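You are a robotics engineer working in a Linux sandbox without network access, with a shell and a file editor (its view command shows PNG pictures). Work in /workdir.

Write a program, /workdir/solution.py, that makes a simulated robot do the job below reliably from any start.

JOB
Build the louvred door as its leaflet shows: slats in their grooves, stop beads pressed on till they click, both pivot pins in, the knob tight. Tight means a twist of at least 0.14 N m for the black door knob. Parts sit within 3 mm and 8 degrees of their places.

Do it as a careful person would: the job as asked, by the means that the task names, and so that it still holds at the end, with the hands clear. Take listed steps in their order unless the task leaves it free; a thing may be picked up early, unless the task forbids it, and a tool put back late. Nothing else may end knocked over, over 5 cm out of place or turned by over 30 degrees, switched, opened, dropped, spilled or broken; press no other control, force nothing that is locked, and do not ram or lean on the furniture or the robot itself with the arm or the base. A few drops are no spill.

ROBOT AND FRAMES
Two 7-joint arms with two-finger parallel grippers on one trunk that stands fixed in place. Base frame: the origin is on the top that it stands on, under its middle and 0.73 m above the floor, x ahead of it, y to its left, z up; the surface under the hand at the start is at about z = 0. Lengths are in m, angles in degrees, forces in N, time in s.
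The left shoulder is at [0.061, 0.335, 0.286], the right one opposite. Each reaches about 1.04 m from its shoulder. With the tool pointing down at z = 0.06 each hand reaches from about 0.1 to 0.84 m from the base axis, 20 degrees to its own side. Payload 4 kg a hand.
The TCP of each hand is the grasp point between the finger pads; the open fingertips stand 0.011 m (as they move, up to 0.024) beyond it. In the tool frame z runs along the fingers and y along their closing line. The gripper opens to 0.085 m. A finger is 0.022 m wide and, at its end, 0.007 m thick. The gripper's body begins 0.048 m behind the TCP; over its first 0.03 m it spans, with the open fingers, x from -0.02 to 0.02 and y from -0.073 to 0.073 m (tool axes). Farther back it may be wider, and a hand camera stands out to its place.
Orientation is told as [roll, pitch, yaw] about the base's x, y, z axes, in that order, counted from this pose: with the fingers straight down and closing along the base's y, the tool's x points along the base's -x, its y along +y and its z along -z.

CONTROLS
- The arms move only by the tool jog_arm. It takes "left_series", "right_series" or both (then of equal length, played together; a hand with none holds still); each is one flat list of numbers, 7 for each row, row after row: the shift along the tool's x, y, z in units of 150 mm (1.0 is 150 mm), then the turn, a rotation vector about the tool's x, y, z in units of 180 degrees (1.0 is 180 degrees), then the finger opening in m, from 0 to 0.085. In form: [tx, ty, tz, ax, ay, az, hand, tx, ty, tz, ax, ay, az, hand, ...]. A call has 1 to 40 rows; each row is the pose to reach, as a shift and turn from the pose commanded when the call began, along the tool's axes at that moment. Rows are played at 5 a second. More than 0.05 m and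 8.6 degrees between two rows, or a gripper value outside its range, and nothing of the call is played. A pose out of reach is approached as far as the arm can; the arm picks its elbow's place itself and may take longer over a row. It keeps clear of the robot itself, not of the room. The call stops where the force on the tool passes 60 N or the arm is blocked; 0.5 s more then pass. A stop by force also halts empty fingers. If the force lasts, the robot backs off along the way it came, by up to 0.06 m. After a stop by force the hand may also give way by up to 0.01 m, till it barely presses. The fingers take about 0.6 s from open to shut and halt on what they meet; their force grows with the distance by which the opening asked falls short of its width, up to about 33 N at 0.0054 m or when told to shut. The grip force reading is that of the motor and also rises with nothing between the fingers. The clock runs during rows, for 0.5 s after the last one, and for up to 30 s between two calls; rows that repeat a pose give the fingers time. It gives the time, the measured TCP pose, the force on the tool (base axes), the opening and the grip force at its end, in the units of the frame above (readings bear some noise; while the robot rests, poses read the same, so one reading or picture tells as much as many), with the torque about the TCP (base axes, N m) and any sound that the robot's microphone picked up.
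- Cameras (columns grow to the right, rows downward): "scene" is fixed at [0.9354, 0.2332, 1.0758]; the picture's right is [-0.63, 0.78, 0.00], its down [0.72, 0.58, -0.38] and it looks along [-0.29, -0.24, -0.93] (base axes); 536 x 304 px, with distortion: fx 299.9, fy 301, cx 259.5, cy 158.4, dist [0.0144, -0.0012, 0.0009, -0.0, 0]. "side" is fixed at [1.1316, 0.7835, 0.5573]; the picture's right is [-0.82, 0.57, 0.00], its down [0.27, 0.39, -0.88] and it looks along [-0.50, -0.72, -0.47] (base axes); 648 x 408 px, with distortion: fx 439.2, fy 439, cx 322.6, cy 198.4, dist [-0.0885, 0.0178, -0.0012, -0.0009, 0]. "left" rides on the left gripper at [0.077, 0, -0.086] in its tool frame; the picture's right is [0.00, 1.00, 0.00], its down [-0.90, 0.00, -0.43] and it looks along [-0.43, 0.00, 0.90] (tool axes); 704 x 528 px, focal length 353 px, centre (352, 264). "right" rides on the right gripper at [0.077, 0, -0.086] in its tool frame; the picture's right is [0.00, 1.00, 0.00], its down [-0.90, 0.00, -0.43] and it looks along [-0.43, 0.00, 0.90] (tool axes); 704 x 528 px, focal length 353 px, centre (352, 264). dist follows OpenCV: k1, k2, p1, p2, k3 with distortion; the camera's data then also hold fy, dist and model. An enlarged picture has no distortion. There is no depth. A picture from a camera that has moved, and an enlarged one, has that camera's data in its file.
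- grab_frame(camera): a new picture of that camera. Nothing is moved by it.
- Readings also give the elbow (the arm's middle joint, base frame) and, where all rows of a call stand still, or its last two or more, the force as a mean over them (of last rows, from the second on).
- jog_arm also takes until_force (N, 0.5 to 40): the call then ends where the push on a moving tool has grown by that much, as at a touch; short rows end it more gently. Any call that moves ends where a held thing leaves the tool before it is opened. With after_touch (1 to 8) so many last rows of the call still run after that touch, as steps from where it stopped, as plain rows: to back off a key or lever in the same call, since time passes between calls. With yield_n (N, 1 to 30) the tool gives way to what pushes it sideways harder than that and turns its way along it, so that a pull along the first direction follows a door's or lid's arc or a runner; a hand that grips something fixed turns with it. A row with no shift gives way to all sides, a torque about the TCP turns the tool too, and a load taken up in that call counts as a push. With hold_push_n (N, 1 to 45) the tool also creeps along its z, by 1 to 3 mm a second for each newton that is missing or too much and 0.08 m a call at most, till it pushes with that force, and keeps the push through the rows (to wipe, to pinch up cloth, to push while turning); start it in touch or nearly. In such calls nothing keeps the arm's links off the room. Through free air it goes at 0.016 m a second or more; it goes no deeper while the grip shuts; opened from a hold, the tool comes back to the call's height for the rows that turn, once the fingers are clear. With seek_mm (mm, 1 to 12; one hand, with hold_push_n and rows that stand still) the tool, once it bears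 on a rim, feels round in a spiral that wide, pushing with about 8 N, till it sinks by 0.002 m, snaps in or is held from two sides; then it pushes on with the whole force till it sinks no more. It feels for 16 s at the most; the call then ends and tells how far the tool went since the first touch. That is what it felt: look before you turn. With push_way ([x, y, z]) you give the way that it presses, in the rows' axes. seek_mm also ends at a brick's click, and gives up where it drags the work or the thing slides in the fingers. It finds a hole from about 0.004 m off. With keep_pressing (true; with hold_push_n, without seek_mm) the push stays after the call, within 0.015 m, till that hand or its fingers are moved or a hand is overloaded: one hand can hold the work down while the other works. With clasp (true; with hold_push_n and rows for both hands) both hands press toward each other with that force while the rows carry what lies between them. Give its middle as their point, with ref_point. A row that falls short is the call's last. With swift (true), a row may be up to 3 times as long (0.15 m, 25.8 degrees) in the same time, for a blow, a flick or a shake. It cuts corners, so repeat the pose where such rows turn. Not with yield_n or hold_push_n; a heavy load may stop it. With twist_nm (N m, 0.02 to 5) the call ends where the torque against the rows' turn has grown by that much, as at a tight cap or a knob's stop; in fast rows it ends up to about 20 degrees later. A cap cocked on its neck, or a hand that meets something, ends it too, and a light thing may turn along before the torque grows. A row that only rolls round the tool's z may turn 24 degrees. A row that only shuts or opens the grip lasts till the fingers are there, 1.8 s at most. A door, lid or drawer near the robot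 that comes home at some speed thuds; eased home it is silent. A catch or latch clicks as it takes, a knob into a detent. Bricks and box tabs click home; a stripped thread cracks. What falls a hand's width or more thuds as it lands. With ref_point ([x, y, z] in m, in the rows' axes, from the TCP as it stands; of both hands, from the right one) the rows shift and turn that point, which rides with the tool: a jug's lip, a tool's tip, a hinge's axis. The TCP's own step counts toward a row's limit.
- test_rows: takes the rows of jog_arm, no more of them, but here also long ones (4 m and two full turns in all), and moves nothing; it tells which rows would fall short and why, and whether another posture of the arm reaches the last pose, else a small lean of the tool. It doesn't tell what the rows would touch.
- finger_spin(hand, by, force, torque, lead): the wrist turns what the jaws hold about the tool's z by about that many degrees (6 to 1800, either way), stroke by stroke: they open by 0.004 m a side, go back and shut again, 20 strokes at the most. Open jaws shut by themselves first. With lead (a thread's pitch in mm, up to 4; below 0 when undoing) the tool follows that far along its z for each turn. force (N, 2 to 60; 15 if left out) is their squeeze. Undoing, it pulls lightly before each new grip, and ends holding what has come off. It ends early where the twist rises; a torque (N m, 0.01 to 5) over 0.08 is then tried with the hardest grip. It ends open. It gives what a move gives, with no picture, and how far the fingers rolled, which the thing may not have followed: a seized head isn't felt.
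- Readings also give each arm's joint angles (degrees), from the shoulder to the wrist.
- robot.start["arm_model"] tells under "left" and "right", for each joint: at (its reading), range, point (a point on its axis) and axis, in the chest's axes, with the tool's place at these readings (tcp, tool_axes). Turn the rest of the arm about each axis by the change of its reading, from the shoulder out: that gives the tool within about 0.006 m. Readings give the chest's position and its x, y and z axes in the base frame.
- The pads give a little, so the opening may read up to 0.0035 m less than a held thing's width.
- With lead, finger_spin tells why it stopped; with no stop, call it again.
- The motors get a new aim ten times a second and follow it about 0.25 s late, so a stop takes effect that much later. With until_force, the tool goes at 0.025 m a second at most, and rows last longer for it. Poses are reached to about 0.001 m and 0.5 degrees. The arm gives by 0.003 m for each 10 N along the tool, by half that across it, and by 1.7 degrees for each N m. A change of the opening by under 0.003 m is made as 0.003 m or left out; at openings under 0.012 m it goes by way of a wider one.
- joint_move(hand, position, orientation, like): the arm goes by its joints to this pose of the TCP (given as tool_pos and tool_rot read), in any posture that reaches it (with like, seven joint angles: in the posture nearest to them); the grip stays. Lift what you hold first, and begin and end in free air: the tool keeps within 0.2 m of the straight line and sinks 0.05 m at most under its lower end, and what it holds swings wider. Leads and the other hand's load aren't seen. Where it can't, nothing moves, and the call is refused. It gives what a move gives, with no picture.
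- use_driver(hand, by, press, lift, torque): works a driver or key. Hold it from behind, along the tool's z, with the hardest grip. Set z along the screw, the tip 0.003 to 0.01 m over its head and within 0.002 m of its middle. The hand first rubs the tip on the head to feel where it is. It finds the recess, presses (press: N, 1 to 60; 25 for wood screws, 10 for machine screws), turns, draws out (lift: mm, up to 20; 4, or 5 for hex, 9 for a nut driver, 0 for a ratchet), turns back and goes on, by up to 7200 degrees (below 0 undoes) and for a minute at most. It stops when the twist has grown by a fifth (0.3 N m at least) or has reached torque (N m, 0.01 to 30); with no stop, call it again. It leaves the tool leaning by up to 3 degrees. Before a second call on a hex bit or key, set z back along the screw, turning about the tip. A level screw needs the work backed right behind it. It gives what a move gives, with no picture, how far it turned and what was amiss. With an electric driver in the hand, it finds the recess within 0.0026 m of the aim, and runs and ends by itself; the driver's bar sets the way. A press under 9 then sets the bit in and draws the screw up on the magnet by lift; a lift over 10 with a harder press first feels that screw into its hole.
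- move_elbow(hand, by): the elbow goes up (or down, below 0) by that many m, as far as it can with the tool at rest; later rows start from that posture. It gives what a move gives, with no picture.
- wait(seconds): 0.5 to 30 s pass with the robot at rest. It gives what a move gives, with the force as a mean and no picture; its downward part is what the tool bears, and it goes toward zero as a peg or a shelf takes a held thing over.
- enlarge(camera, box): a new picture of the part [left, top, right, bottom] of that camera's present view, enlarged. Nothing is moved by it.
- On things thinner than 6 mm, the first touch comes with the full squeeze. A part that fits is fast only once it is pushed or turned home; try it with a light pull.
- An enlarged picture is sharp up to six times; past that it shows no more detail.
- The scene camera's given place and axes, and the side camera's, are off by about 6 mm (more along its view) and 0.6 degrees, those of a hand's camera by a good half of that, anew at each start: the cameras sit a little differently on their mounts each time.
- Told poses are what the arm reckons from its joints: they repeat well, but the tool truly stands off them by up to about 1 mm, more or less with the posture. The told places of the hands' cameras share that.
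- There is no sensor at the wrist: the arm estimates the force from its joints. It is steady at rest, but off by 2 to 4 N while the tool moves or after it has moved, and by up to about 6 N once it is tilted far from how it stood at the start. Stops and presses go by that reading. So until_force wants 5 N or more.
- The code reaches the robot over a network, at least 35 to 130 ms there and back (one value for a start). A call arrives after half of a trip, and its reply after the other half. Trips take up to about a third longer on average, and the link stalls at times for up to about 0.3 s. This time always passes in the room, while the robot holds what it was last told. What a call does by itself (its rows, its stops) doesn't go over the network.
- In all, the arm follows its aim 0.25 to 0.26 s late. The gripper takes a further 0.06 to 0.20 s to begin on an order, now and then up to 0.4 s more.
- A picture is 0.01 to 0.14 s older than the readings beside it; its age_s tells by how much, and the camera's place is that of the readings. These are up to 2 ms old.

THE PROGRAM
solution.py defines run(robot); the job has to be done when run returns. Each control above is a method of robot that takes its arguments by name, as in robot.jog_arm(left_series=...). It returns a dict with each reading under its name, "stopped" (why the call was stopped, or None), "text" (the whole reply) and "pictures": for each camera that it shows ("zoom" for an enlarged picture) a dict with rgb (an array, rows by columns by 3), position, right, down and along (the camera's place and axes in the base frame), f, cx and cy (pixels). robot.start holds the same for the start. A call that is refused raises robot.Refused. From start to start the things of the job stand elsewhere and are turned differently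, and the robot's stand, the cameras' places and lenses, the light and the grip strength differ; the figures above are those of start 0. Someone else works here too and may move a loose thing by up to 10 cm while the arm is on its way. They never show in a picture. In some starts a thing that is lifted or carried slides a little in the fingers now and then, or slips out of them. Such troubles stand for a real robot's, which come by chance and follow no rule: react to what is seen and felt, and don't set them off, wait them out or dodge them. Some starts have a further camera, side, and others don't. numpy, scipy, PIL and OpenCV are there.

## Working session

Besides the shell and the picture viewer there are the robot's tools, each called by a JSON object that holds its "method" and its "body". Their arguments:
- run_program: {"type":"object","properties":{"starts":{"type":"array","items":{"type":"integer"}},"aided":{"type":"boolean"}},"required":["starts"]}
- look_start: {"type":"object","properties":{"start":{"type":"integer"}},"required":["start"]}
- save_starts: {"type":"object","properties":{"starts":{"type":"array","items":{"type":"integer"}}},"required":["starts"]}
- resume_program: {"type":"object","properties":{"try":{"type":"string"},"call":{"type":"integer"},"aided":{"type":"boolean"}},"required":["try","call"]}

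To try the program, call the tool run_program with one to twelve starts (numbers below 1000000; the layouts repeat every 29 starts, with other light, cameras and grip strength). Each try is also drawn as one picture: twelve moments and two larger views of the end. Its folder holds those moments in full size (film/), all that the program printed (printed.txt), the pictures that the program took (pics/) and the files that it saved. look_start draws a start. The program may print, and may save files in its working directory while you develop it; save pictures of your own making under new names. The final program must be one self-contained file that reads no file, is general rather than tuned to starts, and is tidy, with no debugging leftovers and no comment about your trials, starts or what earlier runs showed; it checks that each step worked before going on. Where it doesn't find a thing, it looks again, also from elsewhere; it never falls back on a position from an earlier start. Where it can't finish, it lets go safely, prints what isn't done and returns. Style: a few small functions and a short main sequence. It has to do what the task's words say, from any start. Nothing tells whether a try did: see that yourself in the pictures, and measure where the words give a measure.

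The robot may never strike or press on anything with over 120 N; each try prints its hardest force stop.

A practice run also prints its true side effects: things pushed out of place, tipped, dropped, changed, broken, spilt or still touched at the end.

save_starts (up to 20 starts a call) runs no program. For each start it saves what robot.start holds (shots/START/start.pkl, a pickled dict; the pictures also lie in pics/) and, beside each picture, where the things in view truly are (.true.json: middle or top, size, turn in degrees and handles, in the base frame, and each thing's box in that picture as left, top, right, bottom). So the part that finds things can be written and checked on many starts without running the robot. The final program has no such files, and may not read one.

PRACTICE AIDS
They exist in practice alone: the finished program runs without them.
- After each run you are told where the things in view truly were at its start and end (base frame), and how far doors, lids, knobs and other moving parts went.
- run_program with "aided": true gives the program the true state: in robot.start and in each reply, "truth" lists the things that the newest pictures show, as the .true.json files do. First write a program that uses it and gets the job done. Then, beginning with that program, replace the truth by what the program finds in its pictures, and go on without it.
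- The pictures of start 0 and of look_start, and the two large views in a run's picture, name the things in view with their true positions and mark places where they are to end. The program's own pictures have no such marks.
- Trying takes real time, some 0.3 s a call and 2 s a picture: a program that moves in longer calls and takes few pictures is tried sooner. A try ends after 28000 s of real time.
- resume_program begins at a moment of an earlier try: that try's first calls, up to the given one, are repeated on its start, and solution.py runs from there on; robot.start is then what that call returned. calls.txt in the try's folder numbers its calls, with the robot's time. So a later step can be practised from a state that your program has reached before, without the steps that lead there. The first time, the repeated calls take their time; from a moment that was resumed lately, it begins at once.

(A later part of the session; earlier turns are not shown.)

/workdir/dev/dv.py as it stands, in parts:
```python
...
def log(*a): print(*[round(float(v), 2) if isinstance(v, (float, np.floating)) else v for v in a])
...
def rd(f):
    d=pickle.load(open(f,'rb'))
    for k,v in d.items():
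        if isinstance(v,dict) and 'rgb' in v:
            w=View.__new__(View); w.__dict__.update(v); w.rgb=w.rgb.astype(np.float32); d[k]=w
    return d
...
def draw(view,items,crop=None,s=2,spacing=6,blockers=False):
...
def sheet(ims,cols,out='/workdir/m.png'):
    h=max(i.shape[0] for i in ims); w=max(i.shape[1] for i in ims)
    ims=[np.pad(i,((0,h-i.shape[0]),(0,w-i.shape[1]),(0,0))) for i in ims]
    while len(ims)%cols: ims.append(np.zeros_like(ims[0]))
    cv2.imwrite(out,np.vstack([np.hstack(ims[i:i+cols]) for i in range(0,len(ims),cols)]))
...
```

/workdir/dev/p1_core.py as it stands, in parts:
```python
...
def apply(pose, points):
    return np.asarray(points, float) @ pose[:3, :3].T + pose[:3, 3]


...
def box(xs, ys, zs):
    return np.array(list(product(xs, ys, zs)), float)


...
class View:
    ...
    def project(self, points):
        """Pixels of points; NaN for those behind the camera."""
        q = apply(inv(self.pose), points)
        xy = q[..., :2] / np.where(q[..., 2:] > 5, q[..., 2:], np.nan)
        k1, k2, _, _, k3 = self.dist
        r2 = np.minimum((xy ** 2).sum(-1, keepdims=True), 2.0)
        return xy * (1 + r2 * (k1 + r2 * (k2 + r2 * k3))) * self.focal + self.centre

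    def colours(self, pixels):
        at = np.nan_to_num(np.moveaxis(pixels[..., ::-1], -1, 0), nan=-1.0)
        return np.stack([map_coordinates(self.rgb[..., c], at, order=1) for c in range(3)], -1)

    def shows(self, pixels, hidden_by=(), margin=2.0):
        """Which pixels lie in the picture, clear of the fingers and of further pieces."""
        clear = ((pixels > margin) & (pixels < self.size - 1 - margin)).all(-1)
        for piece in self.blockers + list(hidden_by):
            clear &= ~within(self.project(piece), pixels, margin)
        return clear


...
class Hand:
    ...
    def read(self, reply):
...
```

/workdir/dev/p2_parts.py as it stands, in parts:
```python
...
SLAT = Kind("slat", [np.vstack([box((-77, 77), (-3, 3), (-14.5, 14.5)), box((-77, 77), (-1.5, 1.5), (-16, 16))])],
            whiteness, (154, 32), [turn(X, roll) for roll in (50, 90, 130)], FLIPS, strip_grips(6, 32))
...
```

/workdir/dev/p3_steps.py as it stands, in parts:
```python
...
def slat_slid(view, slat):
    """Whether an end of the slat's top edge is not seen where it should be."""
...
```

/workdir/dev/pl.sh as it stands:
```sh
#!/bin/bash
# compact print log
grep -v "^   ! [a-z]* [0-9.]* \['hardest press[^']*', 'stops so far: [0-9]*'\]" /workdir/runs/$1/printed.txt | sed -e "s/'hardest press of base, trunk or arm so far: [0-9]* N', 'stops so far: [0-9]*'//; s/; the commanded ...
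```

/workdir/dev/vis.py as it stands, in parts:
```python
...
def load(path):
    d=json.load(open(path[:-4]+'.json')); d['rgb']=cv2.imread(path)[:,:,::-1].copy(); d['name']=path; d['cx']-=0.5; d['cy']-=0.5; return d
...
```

{"method": "run_program", "body": {"starts": [5,6]}}

```text
start 5: the program ran to its end; ended at 789 s after 404 calls; force stops 0; side effects: none; picture: runs/016_start5/film.png
truly, at the start (base frame, m): white louvre slat middle [0.555, -0.296, 0.028], turned 180.0 degrees; white louvre slat middle [0.555, -0.326, 0.028], turned 180.0 degrees; white louvre slat middle [0.555, -0.356, 0.028], turned 180.0 degrees; white louvre slat middle [0.555, -0.386, 0.028], turned 180.0 degrees; white louvre slat middle [0.555, -0.416, 0.028], turned 180.0 degrees; white louvre slat middle [0.555, -0.446, 0.028], turned 180.0 degrees; white louvre slat middle [0.555, 0.216, 0.028], turned 180.0 degrees; white louvre slat middle [0.555, 0.246, 0.028], turned 180.0 degrees; white louvre slat middle [0.555, 0.276, 0.028], turned 180.0 degrees; white louvre slat middle [0.555, 0.306, 0.028], turned 180.0 degrees; white louvre slat middle [0.555, 0.336, 0.028], turned 180.0 degrees; white louvre slat middle [0.555, 0.366, 0.028], turned 180.0 degrees; pivot pin middle [0.691, -0.374, 0.029], turned 0.0 degrees; pivot pin middle [0.691, 0.294, 0.029], turned 180.0 degrees; green stop bead middle [0.765, -0.36, 0.025], turned 90.0 degrees; green stop bead middle [0.765, -0.165, 0.025], turned 90.0 degrees
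truly, at the end (base frame, m): white louvre slat middle [0.555, -0.296, 0.028], turned -178.0 degrees; white louvre slat middle [0.555, -0.326, 0.028], turned -178.0 degrees; white louvre slat middle [0.555, -0.356, 0.028], turned -178.0 degrees; white louvre slat middle [0.555, -0.386, 0.028], turned -178.0 degrees; white louvre slat middle [0.555, -0.416, 0.028], turned -178.0 degrees; white louvre slat middle [0.555, -0.446, 0.028], turned -178.0 degrees; white louvre slat middle [0.554, 0.216, 0.028], turned -178.0 degrees; white louvre slat middle [0.555, 0.245, 0.028], turned -178.0 degrees; white louvre slat middle [0.581, 0.005, 0.05], turned 90.0 degrees; white louvre slat middle [0.58, 0.029, 0.05], turned 90.0 degrees; white louvre slat middle [0.579, 0.053, 0.051], turned 90.0 degrees; white louvre slat middle [0.547, 0.225, 0.038], turned -178.0 degrees; pivot pin middle [0.691, -0.374, 0.029], turned 0.0 degrees; pivot pin middle [0.691, 0.294, 0.029], turned 180.0 degrees; green stop bead middle [0.765, -0.36, 0.025], turned 90.0 degrees; green stop bead middle [0.765, -0.165, 0.025], turned 90.0 degrees
ip 31.9 [-0.33 -0.09 -0.14  0.33  0.08 -0.22]
   ! left 619.2 ['stopped in row 3 (left hand): the held thing left the tool; the commanded pose is now the measured one'] [ 0.4 -1.4  0.6] [19.7, 63.4, -10.1, 35.0, 7.8, 85.7, 53.2]
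the left hand was stopped: stopped in row 3 (left hand): the held thing left the tool; the commanded pose is now the measured one; trying again
== fit_next ['left', 'slat', '', ''] 627.6
door [-3.84  4.45  6.39  0.04  0.02  1.37] 0.49
search slat 0 230 [-32.5  194.44  70.6   98.78   1.93   0.54] 0.8
pick slat [ 1.51 -0.22 -0.2  -0.1  -1.47] 0.74
grip 0.0 [ 0.46  0.36 -1.43 -0.33 -0.06  0.04]
the fingers missed a slat; trying again
== fit_next ['left', 'slat', '', ''] 660.6
door [-4.2  10.14  6.33  0.05  0.01  1.26] 0.5
search slat 0 230 [-17.28 395.58  28.89 179.24  -1.85  -0.29] 0.92
pick slat [-0.    1.11  0.   -1.14 -0.03] 0.41
a slat is not where it was; trying again
== fit_next ['left', 'slat', '', ''] 689.5
door [-0.14 -0.02  6.46  0.05  0.02  0.1 ] 0.49
search slat 0 230 [-17.   395.88  28.58 179.27  -1.88  -0.22] 0.93
pick slat [0.06 0.33 0.19 0.03 0.36] 0.99
grip 6.1 [ 0.34  0.01  0.17  0.16 -0.27 -0.26]
taken 6.1 [0.7 0.7 3. ]
regrip [ 0.18 -2.33 -0.37  1.01  0.17  0.09] 0.68
pick slat [-0.19  0.74  1.02  0.07 -0.01] 0.81
grip 6.1 [-0.47 -0.42 -0.59  0.28  0.17 -0.12]
the left hand fell short of its goal; trying again
   ! left 771.3 ["stopped in row 6 (left hand): the force on the tool changed by as much as was asked; the commanded pose now lies on the row's line, as far along as the tool got"] [-0.6 -1.3  0.4] [-12.2, 40.8, -42.6, 120.7, -95.3, -33.5, 84.0]
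== fit_next ['left', 'slat', '', ''] 777.1
   ! left 780.8 ['left hand out of reach, approached as far as the arm can: row 9 (row 9: joint 6, 7 at its end (1 is at the shoulder); short by 0.004 m and 2.0 degrees)'] [ 1.4 -2.   0.8] [-24.0, 77.4, -116.3, 80.8, -99.2, -117.4, 175.4]
   ! left 781.5 ['left hand out of reach, approached as far as the arm can: row 1 (row 1: joint 6, 7 at its end (1 is at the shoulder); short by 0.016 m and 8.0 degrees)'] [ 1.8 -2.8  1.4] [-23.8, 77.3, -116.1, 80.8, -99.3, -117.3, 175.1]
   ! left 782.3 ['left hand out of reach, approached as far as the arm can: row 1 (row 1: joint 6, 7 at its end (1 is at the shoulder); short by 0.016 m and 8.0 degrees)'] [ 1.3 -3.3 -0.4] [-23.6, 77.2, -116.0, 80.8, -99.3, -117.2, 175.4]
Not finished: the left hand fell short of its goal. Not fitted: {'knob': 1, 'slat': 9, 'stop bead': 4, 'pivot pin': 2}

start 6: the program ran to its end; ended at 547 s after 268 calls; force stops 0; side effects: none; picture: runs/016_start6/film.png
truly, at the start (base frame, m): white louvre slat middle [0.605, -0.296, 0.028], turned -178.0 degrees; white louvre slat middle [0.605, -0.326, 0.028], turned -178.0 degrees; white louvre slat middle [0.605, -0.356, 0.028], turned -178.0 degrees; white louvre slat middle [0.605, -0.386, 0.028], turned -178.0 degrees; white louvre slat middle [0.605, -0.416, 0.028], turned -178.0 degrees; white louvre slat middle [0.605, -0.446, 0.028], turned -178.0 degrees; white louvre slat middle [0.605, 0.216, 0.028], turned -178.0 degrees; white louvre slat middle [0.605, 0.246, 0.028], turned -178.0 degrees; white louvre slat middle [0.605, 0.276, 0.028], turned -178.0 degrees; white louvre slat middle [0.605, 0.306, 0.028], turned -178.0 degrees; white louvre slat middle [0.605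, 0.336, 0.028], turned -178.0 degrees; white louvre slat middle [0.605, 0.366, 0.028], turned -178.0 degrees; pivot pin middle [0.741, -0.374, 0.029], turned 0.0 degrees; pivot pin middle [0.741, 0.294, 0.029], turned 180.0 degrees; green stop bead middle [0.815, -0.36, 0.025], turned 90.0 degrees; green stop bead middle [0.815, -0.165, 0.025], turned 90.0 degrees
truly, at the end (base frame, m): white louvre slat middle [0.605, -0.296, 0.028], turned -176.0 degrees; white louvre slat middle [0.605, -0.326, 0.028], turned -176.0 degrees; white louvre slat middle [0.605, -0.356, 0.028], turned -176.0 degrees; white louvre slat middle [0.605, -0.386, 0.028], turned -176.0 degrees; white louvre slat middle [0.605, -0.416, 0.028], turned -176.0 degrees; white louvre slat middle [0.605, -0.446, 0.028], turned -176.0 degrees; white louvre slat middle [0.649, -0.011, 0.046], turned 3.0 degrees; white louvre slat middle [0.673, -0.009, 0.048], turned 3.0 degrees; white louvre slat middle [0.631, -0.145, 0.026], turned -1.0 degrees; white louvre slat middle [0.697, -0.008, 0.049], turned 3.0 degrees; white louvre slat middle [0.721, -0.005, 0.05], turned 3.0 degrees; white louvre slat middle [0.631, 0.124, 0.023], turned 90.0 degrees; pivot pin middle [0.741, -0.374, 0.029], turned 0.0 degrees; pivot pin middle [0.741, 0.294, 0.029], turned 180.0 degrees; green stop bead middle [0.815, -0.36, 0.025], turned 90.0 degrees; green stop bead middle [0.815, -0.165, 0.025], turned 90.0 degrees
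et the other arm; short by 0.015 m and 6.0 degrees)'] [  1.4 -41.1   6.3] [26.1, 39.2, 17.1, 54.7, -21.6, 84.2, -13.3]
   ! right 390.1 ['right hand out of reach, approached as far as the arm can: row 1 (row 1: the arm would meet the other arm; short by 0.015 m and 6.0 degrees)'] [  1.4 -41.    6.3] [26.2, 39.2, 17.2, 54.7, -21.6, 84.1, -13.3]
   ! left 394.2 ['heard: thud', 'stopped in row 9 (left hand): the held thing left the tool; the commanded pose is now the measured one'] [-3.3 -0.9 -1. ] [26.4, 46.4, -6.1, 40.4, 3.7, 92.2, 8.2]
== fit_next ['left', 'slat', '', ''] 395.9
door [ 1.93  5.32 -1.34 -0.01 -0.   -0.08] 0.09
search slat 0 230 [-20.33  18.64  60.68  80.06 -70.97 -61.34] 0.85
   ! left 423.3 ['left hand out of reach, approached as far as the arm can: row 9 (row 9: the arm would meet the other arm; short by 0.026 m and 8.0 degrees)'] [4.2 1.8 1. ] [26.1, 48.3, -5.8, 58.0, 9.1, 71.7, 12.5]
   ! left 424.1 ['left hand out of reach, approached as far as the arm can: row 1 (row 1: the arm would meet the other arm; short by 0.026 m and 8.0 degrees)'] [4.3 1.7 0.9] [26.1, 48.3, -5.8, 58.0, 9.1, 71.6, 12.5]
   ! left 425.0 ['left hand out of reach, approached as far as the arm can: row 1 (row 1: the arm would meet the other arm; short by 0.026 m and 8.0 degrees)'] [4.4 1.5 0.9] [26.1, 48.3, -5.8, 58.0, 9.1, 71.6, 12.5]
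the left hand fell short of its goal; trying again
== fit_next ['left', 'slat', '', ''] 435.9
door [-3.56  6.57 -0.52 -0.   -0.    0.04] 0.06
search slat 0 230 [-19.47  17.06  62.21  78.48 -71.32 -57.72] 0.83
pick slat [-1.13  5.24 -1.04 -1.79 -1.31] 0.72
grip 0.0 [ 0.39  0.47  0.37  0.05 -0.06  0.2 ]
the fingers missed a slat; trying again
== fit_next ['left', 'slat', '', ''] 474.4
door [-1.97  6.84 -0.83 -0.01 -0.   -0.08] 0.07
search slat 0 230 [ -45.53 -122.96   17.37   92.92    1.32    1.86] 0.89
pick slat [-0.72 -0.4   0.24  0.05 -0.05] 1.0
grip 6.1 [-0.23  0.21 -0.05 -0.36  0.1   0.04]
ends [np.float64(0.0), np.float64(0.25)]
door [ 1.49 -0.43 -0.3   0.01 -0.   -0.03] 0.16
in [ 0.65 -0.58  0.1   0.4   0.25 -0.29] [-0.5  0.6 -0.6]
ends [np.float64(-0.25), np.float64(0.5)]
home [  0.13  -0.89 -11.68   0.06  -7.74   0.05] 0.27
a slat is not home; trying again
== fit_next ['left', 'slat', '', ''] 519.8
door [-5.08 -9.54 -0.34 -0.    0.   -0.43] 0.07
search slat 0 230 [ -3.92 165.02  24.89  48.98   0.15  -0.12] 0.94
Not finished: a slat is lost or cannot be gripped. Not fitted: {'knob': 1, 'slat': 8, 'stop bead': 4, 'pivot pin': 2}
```

```bash
cd /workdir; dev/pl.sh 016_start5 190 | head -75
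```

```text
left mount [ 0.87 -0.55 -3.61 -0.1  -0.05  0.22] door [584.23 -40.6    0.     0.    -0.    -0.06] 0.9
right mount [-2.22 -0.63 -1.63 -0.17  0.34  0.41] door [585.93 -40.71   0.     0.    -0.    -0.05] 0.93
KEEP calibrated 60.5
== fit_next ['left', 'slat', '', ''] 60.5
pick slat [-0.44  0.43  0.23  0.01  0.02] 1.0
grip 6.1 [ 0.38  0.08 -0.15 -0.27  0.1  -0.15]
ends [np.float64(-0.75), np.float64(1.5)]
a slat slid in the fingers; trying again
== fit_next ['left', 'slat', '', ''] 84.8
door [-0.24  0.15  0.25  0.01 -0.01  0.  ] 0.91
search slat 0 230 [178.55 124.84  31.45  52.36 -47.49 -79.5 ] 0.92
pick slat [-0.59 -0.98 -0.3  -1.28 -1.7 ] 0.45
a slat is not where it was; trying again
== fit_next ['left', 'slat', '', ''] 120.1
door [-0.11  0.07  0.3   0.01 -0.01  0.  ] 0.89
search slat 0 230 [178.34 124.9   32.47  51.3  -48.2  -79.54] 0.93
pick slat [-0.26 -0.53 -0.18 -0.81 -2.42] 0.46
grip 23.9 [-0.51 -0.51 -0.47 -0.36 -0.15  0.29]
a slat has to be laid flat first; trying again
   ! left 160.9 ["stopped in row 7 (left hand): the force on the tool changed by as much as was asked] [-1.  -0.5  0.9] [19.8, 50.7, -15.5, 71.5, 13.8, 59.2, -36.9]
== fit_next ['left', 'slat', '', ''] 167.0
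door [-0.11  0.02  0.39  0.01 -0.01  0.02] 0.86
search slat 0 230 [184.   318.43  23.65  48.51 -53.6  -79.12] 0.91
pick slat [-3.07  2.11 -0.06 -0.06 -2.07] 0.3
a slat is not where it was; trying again
== fit_next ['left', 'slat', '', ''] 200.9
door [ 0.15 -0.05  0.12 -0.    0.    0.05] 0.87
search slat 0 230 [   2.04 -156.2    16.05   97.69   -0.07   -0.11] 0.72
pick slat [-0.24  0.17  0.22  0.05  0.09] 0.98
grip 6.1 [-0.05 -0.34 -1.08  0.22  0.1   0.24]
ends [np.float64(0.0), np.float64(1.75)]
a slat slid in the fingers; trying again
   ! left 242.4 ["stopped in row 7 (left hand): the force on the tool changed by as much as was asked] [1.2 0.7 0.9] [22.6, 34.2, 12.9, 121.7, -31.5, 4.8, 17.9]
== fit_next ['left', 'slat', '', ''] 248.1
door [ 0.11 -0.08  0.35  0.   -0.02  0.02] 0.87
search slat 0 230 [184.42 318.45  23.04  86.37  86.45  55.69] 0.89
pick slat [-0.28 -0.13  0.31  0.04 -0.06] 0.98
grip 6.1 [ 0.36  0.1   0.18 -0.16 -0.1  -0.46]
ends [np.float64(-0.5), np.float64(1.25)]
door [-0.15  0.77  0.17 -0.01 -0.01  0.07] 0.85
in [-1.    0.06 -0.39 -0.19  0.02 -0.09] [-1.  -0.3  0.3]
ends [np.float64(-0.5), np.float64(-0.25)]
home [-0.5  -0.79  0.08 -0.37 -0.43  0.01] 0.78
== fit_next ['left', 'slat', '', ''] 285.5
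door [-0.41 -0.24  0.38 -0.01 -0.    0.17] 0.85
search slat 0 230 [184.83 317.89  21.97  86.06  86.07  54.46] 0.81
pick slat [-0.27 -0.01  0.33  0.05 -0.06] 1.0
grip 6.1 [ 1.11 -0.25 -0.42  0.22  0.2   0.11]
ends [np.float64(-0.25), np.float64(0.5)]
door [-0.49 -0.08 -0.22 -0.01  0.    0.2 ] 0.86
in [  3.45   3.17 -10.8   -0.11   0.49   0.15] [-8.   8.7 22.7]
ends [np.float64(-0.25), np.float64(-0.5)]
home [-0.75 -0.16 -0.88 -0.05 -0.37  0.02] 0.77
== fit_next ['left', 'slat', '', ''] 326.7
door [-0.37 -0.32  0.23 -0.   -0.01  0.19] 0.85
search slat 0 230 [184.69 318.2   22.17  50.59 -52.23 -78.88] 0.75
pick slat [-0.54  0.06  0.31  0.09 -0.05] 1.0
grip 6.1 [-0.28  0.53  0.05  0.4  -0.2  -0.14]
the left hand fell short of its goal; trying again
== fit_next ['left', 'slat', '', ''] 377.3
door [-0.64 -0.26  0.54  0.   -0.02  0.18] 0.84
search slat 0 230 [-28.03 375.31  29.59 178.99   0.52  -0.17] 0.92
pick slat [ 1.98  0.04  0.29  0.35 -0.09] 0.99
grip 6.1 [ 0.65 -0.23 -0.41  0.02  0.1  -0.07]
the left hand fell short of its goal; trying again
== fit_next ['left', 'slat', '', ''] 425.9
door [-0.68 -0.43  0.51 -0.01 -0.02  0.16] 0.85
search slat 0 230 [-27.25 375.61  28.6  178.84   0.24   0.14] 0.93
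pick slat [ 2.79  0.08  0.33  0.21 -0.06] 1.0
grip 6.1 [-0.35  0.24  0.12  0.04 -0.   -0.21]
ends [np.float64(3.25), np.float64(-1.0)]
a slat slid in the fingers; trying again
== fit_next ['left', 'slat', '', ''] 472.0
door [-0.89 -0.23  0.19 -0.    0.    0.13] 0.82
search slat 0 230 [-26.   375.49  28.36 178.93  -0.29  -0.34] 0.93
```

```bash
cd /workdir; dev/pl.sh 016_start6 190 | head -75
```

```text
left mount [ 1.21  0.13 -4.92 -0.34 -0.4  -0.31] door [634.15 -40.58   0.     0.    -0.    -0.14] 0.95
right mount [-0.35  0.9   1.16 -0.11 -0.11 -0.16] door [635.36 -40.12  -0.    -0.     0.    -0.01] 0.94
KEEP calibrated 62.3
== fit_next ['left', 'slat', '', ''] 62.3
pick slat [-0.37  0.03  0.2  -0.03  0.01] 1.0
grip 6.1 [ 0.03 -0.43  0.15 -0.19 -0.1   0.22]
ends [np.float64(0.0), np.float64(0.5)]
door [ 0.04  0.24 -0.01  0.02 -0.01  0.02] 0.95
in [-1.25  0.65  0.12 -0.06 -0.25 -0.29] [ 0.2 -2.1  1.2]
ends [np.float64(0.0), np.float64(0.25)]
home [-0.38 -0.45 -0.17 -0.4  -0.2   0.02] 0.77
== fit_next ['left', 'slat', '', ''] 79.9
pick slat [-0.53  0.21  0.29  0.01 -0.03] 1.0
grip 6.1 [-0.59  0.31 -0.56 -0.09  0.1  -0.19]
ends [np.float64(-0.25), np.float64(0.75)]
door [-0.49  0.04 -0.32 -0.    0.    0.02] 0.9
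in [ 0.21  0.09  0.58 -0.22  0.11  0.1 ] [-1.6 -0.3 -0.9]
ends [np.float64(-0.25), np.float64(0.0)]
home [-1.93  0.11 -1.69 -0.18 -1.08  0.  ] 0.79
== fit_next ['left', 'slat', '', ''] 97.2
pick slat [-0.31 -0.01  0.38 -0.01  0.06] 1.0
grip 6.1 [-0.29 -0.04 -0.55  0.36 -0.   -0.07]
   ! left 105.3 ['stopped in row 4 (left hand): the held thing left the tool] [ 0.2 -1.1 -0.1] [-5.2, 31.9, -17.9, 109.0, 1.8, 16.4, -12.3]
the left hand was stopped: stopped in row 4 (left hand): the held thing left the tool
== fit_next ['left', 'slat', '', ''] 112.4
door [-0.74 -0.23  0.09  0.   -0.01  0.17] 0.9
search slat 0 230 [ -42.68  316.04   28.61 -179.99    0.11   -0.08] 0.97
pick slat [ 0.25 -0.17  0.21  0.05 -0.04] 0.95
grip 6.1 [ 0.05  0.25 -0.27  0.13 -0.05 -0.06]
taken 6.1 [ 2.3 -0.4  0.8]
   ! left 158.8 ['left hand out of reach, approached as far as the arm can: row 3 (row 3: joint 6 at its end (1 is at the shoulder); short by 0.015 m and 0.0 degrees)'] [-1.1 -0.5  0.1] [31.
   ! left 159.6 ['left hand out of reach, approached as far as the arm can: row 1 (row 1: joint 6 at its end (1 is at the shoulder); short by 0.014 m and 0.0 degrees)'] [-0.8 -1.   0.2] [31.
   ! left 160.5 ['left hand out of reach, approached as far as the arm can: row 1 (row 1: joint 6 at its end (1 is at the shoulder); short by 0.013 m and 0.0 degrees)'] [-0.7 -1.   0.1] [31.
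the left hand fell short of its goal; trying again
   ! right 176.2 ['stopped in row 2 (right hand): the arm was blocked] [-2.9 -1.6  5.6] [28.2, 50.4, 20.7, 65.7, -17.9, 66.3, -7.2]
== fit_next ['left', 'slat', '', ''] 178.9
door [-0.69 -0.32 -0.21 -0.01  0.02  0.23] 0.89
search slat 0 230 [178.94 124.26  30.73  52.   -47.26 -79.64] 0.92
pick slat [-0.24 -1.39  0.06 -0.42 -1.08] 0.58
grip 25.0 [-0.34  1.54 -1.66  0.07  0.11  0.24]
   ! left 213.6 ['stopped in row 15 (left hand): the held thing left the tool] [ 0.3 -0.8  1.1] [19.0, 63.5, 11.2, 29.0, -5.9, 72.3, -14.4]
the left hand was stopped: stopped in row 15 (left hand): the held thing left the tool
== fit_next ['left', 'slat', '', ''] 222.9
door [ 0.14  0.39 -0.24 -0.03  0.01  0.37] 0.88
search slat 0 230 [183.81 318.84  22.8   86.33  86.42  53.62] 0.9
pick slat [-0.43 -0.35  0.55 -0.02 -0.11] 1.0
grip 6.1 [ 0.09  0.3  -0.   -0.08 -0.   -0.01]
ends [np.float64(-0.25), np.float64(0.5)]
door [-0.19  0.69  0.16 -0.01  0.    0.31] 0.94
in [ 0.13 -0.69  0.67  0.23  0.09  0.05] [-1.8 -0.9  0.7]
ends [np.float64(-0.25), np.float64(0.0)]
home [ 0.18  0.16  1.6  -0.03 -0.3   0.04] 0.77
== fit_next ['left', 'slat', '', ''] 263.1
door [ 0.26  0.95 -0.06  0.01  0.01  0.43] 0.88
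search slat 0 230 [ -6.37  85.64  44.96 140.52   0.67   0.14] 0.82
pick slat [-0.82 -0.23  0.32  0.07 -0.06] 1.0
grip 6.1 [ 0.17  0.22 -0.34  0.    0.1   0.15]
ends [np.float64(-0.25), np.float64(0.5)]
door [-0.3   0.95  0.2  -0.02 -0.    0.3 ] 0.87
in [ 0.49 -0.52  0.44 -0.15 -0.15 -0.24] [-0.6  0.1  0.5]
ends [np.float64(-0.25), np.float64(0.25)]
home [-0.2   0.04  2.17  0.02 -0.64  0.  ] 0.75
== fit_next ['left', 'slat', '', ''] 303.8
door [0.16 0.91 0.01 0.01 0.01 0.41] 0.91
search slat 0 230 [ 8.48  1.09 60.09 97.71  0.37  0.1 ] 0.85
pick slat [ 2.32 -1.05  1.31  0.06 -0.99] 0.74
grip 0.0 [ 0.1   0.4  -0.13 -0.02  0.05  0.02]
the fingers missed a slat; trying again
== fit_next ['left', 'slat', '', ''] 342.5
door [-0.13  0.57  0.13  0.   -0.    0.36] 0.9
search slat 0 230 [ 8.26  2.77 61.96 97.77  0.37  1.3 ] 0.85
pick slat [-0.01 -2.06 -2.37 -0.68 -1.39] 0.75
grip 32.3 [ 0.54 -0.11  0.33 -0.37 -0.15  0.1 ]
the right hand fell short of its goal; trying again
   ! right 388.4 ['right hand out of reach, approached as far as the arm can: row 13 (row 13: the arm would meet the other arm; short by 0.002 m and 6.0 degrees)'] [  1.1 -40.9   6.7] [26.2,
```

```bash
cd /workdir
ls runs/016_start5/ready_* runs/016_start6/ready_*; cat > dev/t8.py <<'E'
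exec(open('/workdir/dev/dv.py').read())
ims=[]
fs=sorted(glob.glob('/workdir/runs/016_start5/ready_*'),key=lambda f:int(f.split('_')[-1][:-4]))[:4]+sorted(glob.glob('/workdir/runs/016_start6/ready_*'),key=lambda f:int(f.split('_')[-1][:-4]))[:2]
for f in fs:
    d=rd(f); slat=d['pose']@d['held']; print(f); slat_slid(d['view'],slat)
    for end in (1,-1):
        u=d['view'].project(apply(slat,[end*77,0,16]))
        u=np.clip(u,30,[670,497])
        ims.append(draw(d['view'],[(SLAT.shape,slat)],crop=(u[0]-30,u[1]-30,u[0]+30,u[1]+30),s=5,spacing=3))
sheet(ims[0::2]+ims[1::2],6)
E
python dev/t8.py
```

```text
runs/016_start5/ready_232.pkl
runs/016_start5/ready_278.pkl
runs/016_start5/ready_317.pkl
runs/016_start5/ready_456.pkl
runs/016_start5/ready_503.pkl
runs/016_start5/ready_548.pkl
runs/016_start5/ready_69.pkl
runs/016_start6/ready_255.pkl
runs/016_start6/ready_296.pkl
runs/016_start6/ready_504.pkl
runs/016_start6/ready_72.pkl
runs/016_start6/ready_89.pkl
/workdir/runs/016_start5/ready_69.pkl
ends [np.float64(-0.75), np.float64(1.5)]
/workdir/runs/016_start5/ready_232.pkl
ends [np.float64(0.0), np.float64(1.75)]
/workdir/runs/016_start5/ready_278.pkl
ends [np.float64(-0.5), np.float64(1.25)]
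/workdir/runs/016_start5/ready_317.pkl
ends [np.float64(-0.25), np.float64(0.5)]
/workdir/runs/016_start6/ready_72.pkl
ends [np.float64(0.0), np.float64(0.5)]
/workdir/runs/016_start6/ready_89.pkl
ends [np.float64(-0.25), np.float64(0.75)]
```

View /workdir/m.png

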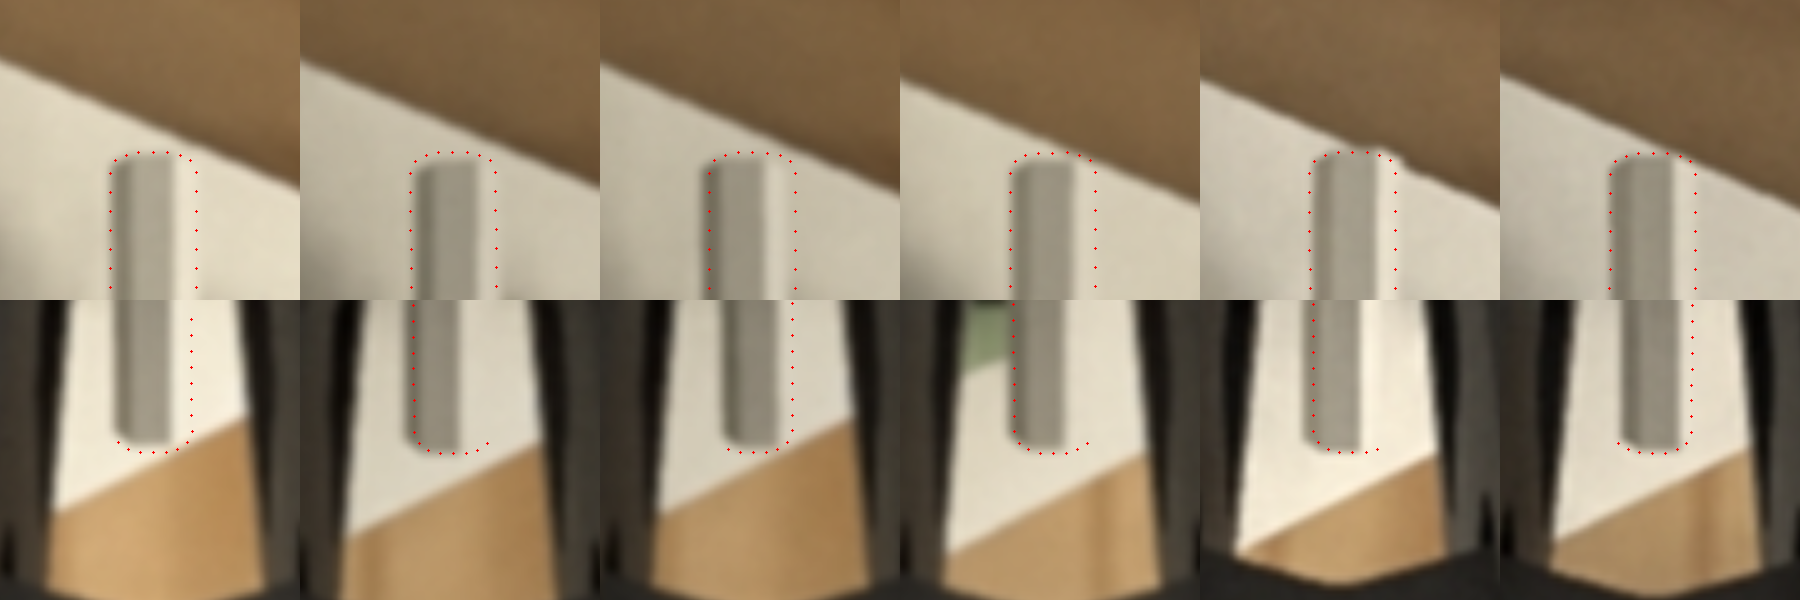

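```bash
cd /workdir; cat > dev/t8.py <<'E'
exec(open('/workdir/dev/dv.py').read())
def col(view,pose,pts):
    p=view.project(apply(pose,pts)); c=view.colours(p)[view.shows(p)]
    return np.median(c,0) if len(c) else np.full(3,np.nan)
def ch(c,w):
    c=c/w; return np.array([np.log(c[0]/c[2]),np.log(c[1]/c[0]),c.mean()]).round(2)
for run in ('015_start1','015_start2','015_start3','015_start5','013_start4','013_start9','014_start6'):
  for side,s in (('left',1),('right',-1)):
    try: c=rd(f'/workdir/runs/{run}/calib_{side}.pkl')
    except: continue
    st=pickle.load(open(f'/workdir/runs/{run}/state.pkl','rb')); door=st[s<0][1]
    views=[c[str(i)] for i in range(5)]
    ws=np.array([col(v,door,box((-95,95),np.arange(-190,191,20),[60])) for v in views]); w=np.nanmedian(ws,0)
    v=views[1]
    o=dict(slat=ch(col(v,door,box(np.arange(-80,30,10),[s*253,s*283],[36])),w),bead=ch(col(v,door,box((175,185),s*np.arange(90,160,10),[30])),w),
      batten=ch(col(v,door,box(np.arange(-50,50,10),[s*138],[26])),w),board=ch(col(v,door,box((135,145),s*np.arange(200,260,10),[12])),w),
      plug=ch(col(v,door,box([106],s*np.arange(320,330,2),[33])),w),metal=ch(col(views[0],door,box([106],s*np.arange(345,353,2),[33])),w))
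    print(run[-6:],side[0],w.round(),ws.mean(1).round(),*[f'{k}{x}' for k,x in o.items()])
E
python dev/t8.py 2>&1 | tr -s ' '
```

```text
start1 l [240. 219. 195.] [230. 210. 230. 218. 216.] slat[ 0.05 -0.02 0.73] bead[0.1 0.08 0.66] batten[ 0.38 -0.13 0.67] board[ 0.54 -0.23 0.44] plug[ 0.18 -0.06 0.83] metal[ 0.04 -0.02 0.56]
start1 r [227. 227. 218.] [214. 248. 224. 231. 216.] slat[ 0.14 -0.06 0.47] bead[0.09 0.09 0.73] batten[ 0.38 -0.15 0.82] board[ 0.58 -0.23 0.52] plug[ 0.08 -0.01 1.09] metal[ 0.06 -0.01 0.39]
start2 l [188. 179. 168.] [167. 186. 168. 202. 179.] slat[-0.01 0.02 0.99] bead[0.07 0.12 0.69] batten[ 0.38 -0.13 0.74] board[ 0.49 -0.18 0.45] plug[ 0.2 -0.05 0.63] metal[-0.01 0.01 0.46]
start2 r [198. 191. 177.] [198. 189. 180. 190. 177.] slat[ 0.08 -0.03 0.57] bead[0.1 0.1 0.61] batten[ 0.42 -0.16 0.65] board[ 0.6 -0.24 0.46] plug[ 0.16 -0.05 0.87] metal[ 0.08 -0.03 0.4 ]
start3 l [228. 226. 209.] [215. 218. 223. 235. 221.] slat[ 0.07 -0.03 0.5 ] bead[0.1 0.09 0.65] batten[ 0.4 -0.15 0.73] board[ 0.52 -0.21 0.41] plug[ 0.18 -0.06 0.83] metal[ 0.22 -0.08 0.36]
start3 r [218. 212. 196.] [209. 211. 217. 205. 198.] slat[ 0.2 -0.1 0.45] bead[0.09 0.09 0.63] batten[ 0.43 -0.17 0.71] board[ 0.61 -0.24 0.48] plug[ 0.09 -0.02 0.99] metal[ 0.06 -0. 0.36]
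start5 l [240. 231. 210.] [190. 208. 229. 227. 243.] slat[ 0.08 -0.03 0.54] bead[0.11 0.08 0.61] batten[ 0.4 -0.14 0.67] board[ 0.54 -0.21 0.38] plug[ 0.18 -0.05 0.77] metal[ 0.02 -0. 0.41]
start5 r [224. 216. 199.] [217. 229. 194. 213. 207.] slat[ 0.17 -0.06 0.48] bead[0.09 0.09 0.7 ] batten[ 0.4 -0.16 0.74] board[ 0.56 -0.24 0.51] plug[ 0.12 -0.03 0.97] metal[ 0.09 -0.03 0.43]
start6 l [233. 224. 203.] [189. 198. 221. 224. 221.] slat[ 0.03 -0.01 0.54] bead[0.08 0.1 0.59] batten[ 0.36 -0.12 0.64] board[ 0.49 -0.2 0.37] plug[ 0.17 -0.05 0.68] metal[0.01 0. 0.39]
start6 r [196. 195. 182.] [206. 198. 191. 187. 178.] slat[ 0.17 -0.07 0.44] bead[0.08 0.11 0.64] batten[ 0.39 -0.14 0.68] board[ 0.57 -0.24 0.42] plug[ 0.14 -0.04 0.96] metal[ 0.05 -0.02 0.37]
```

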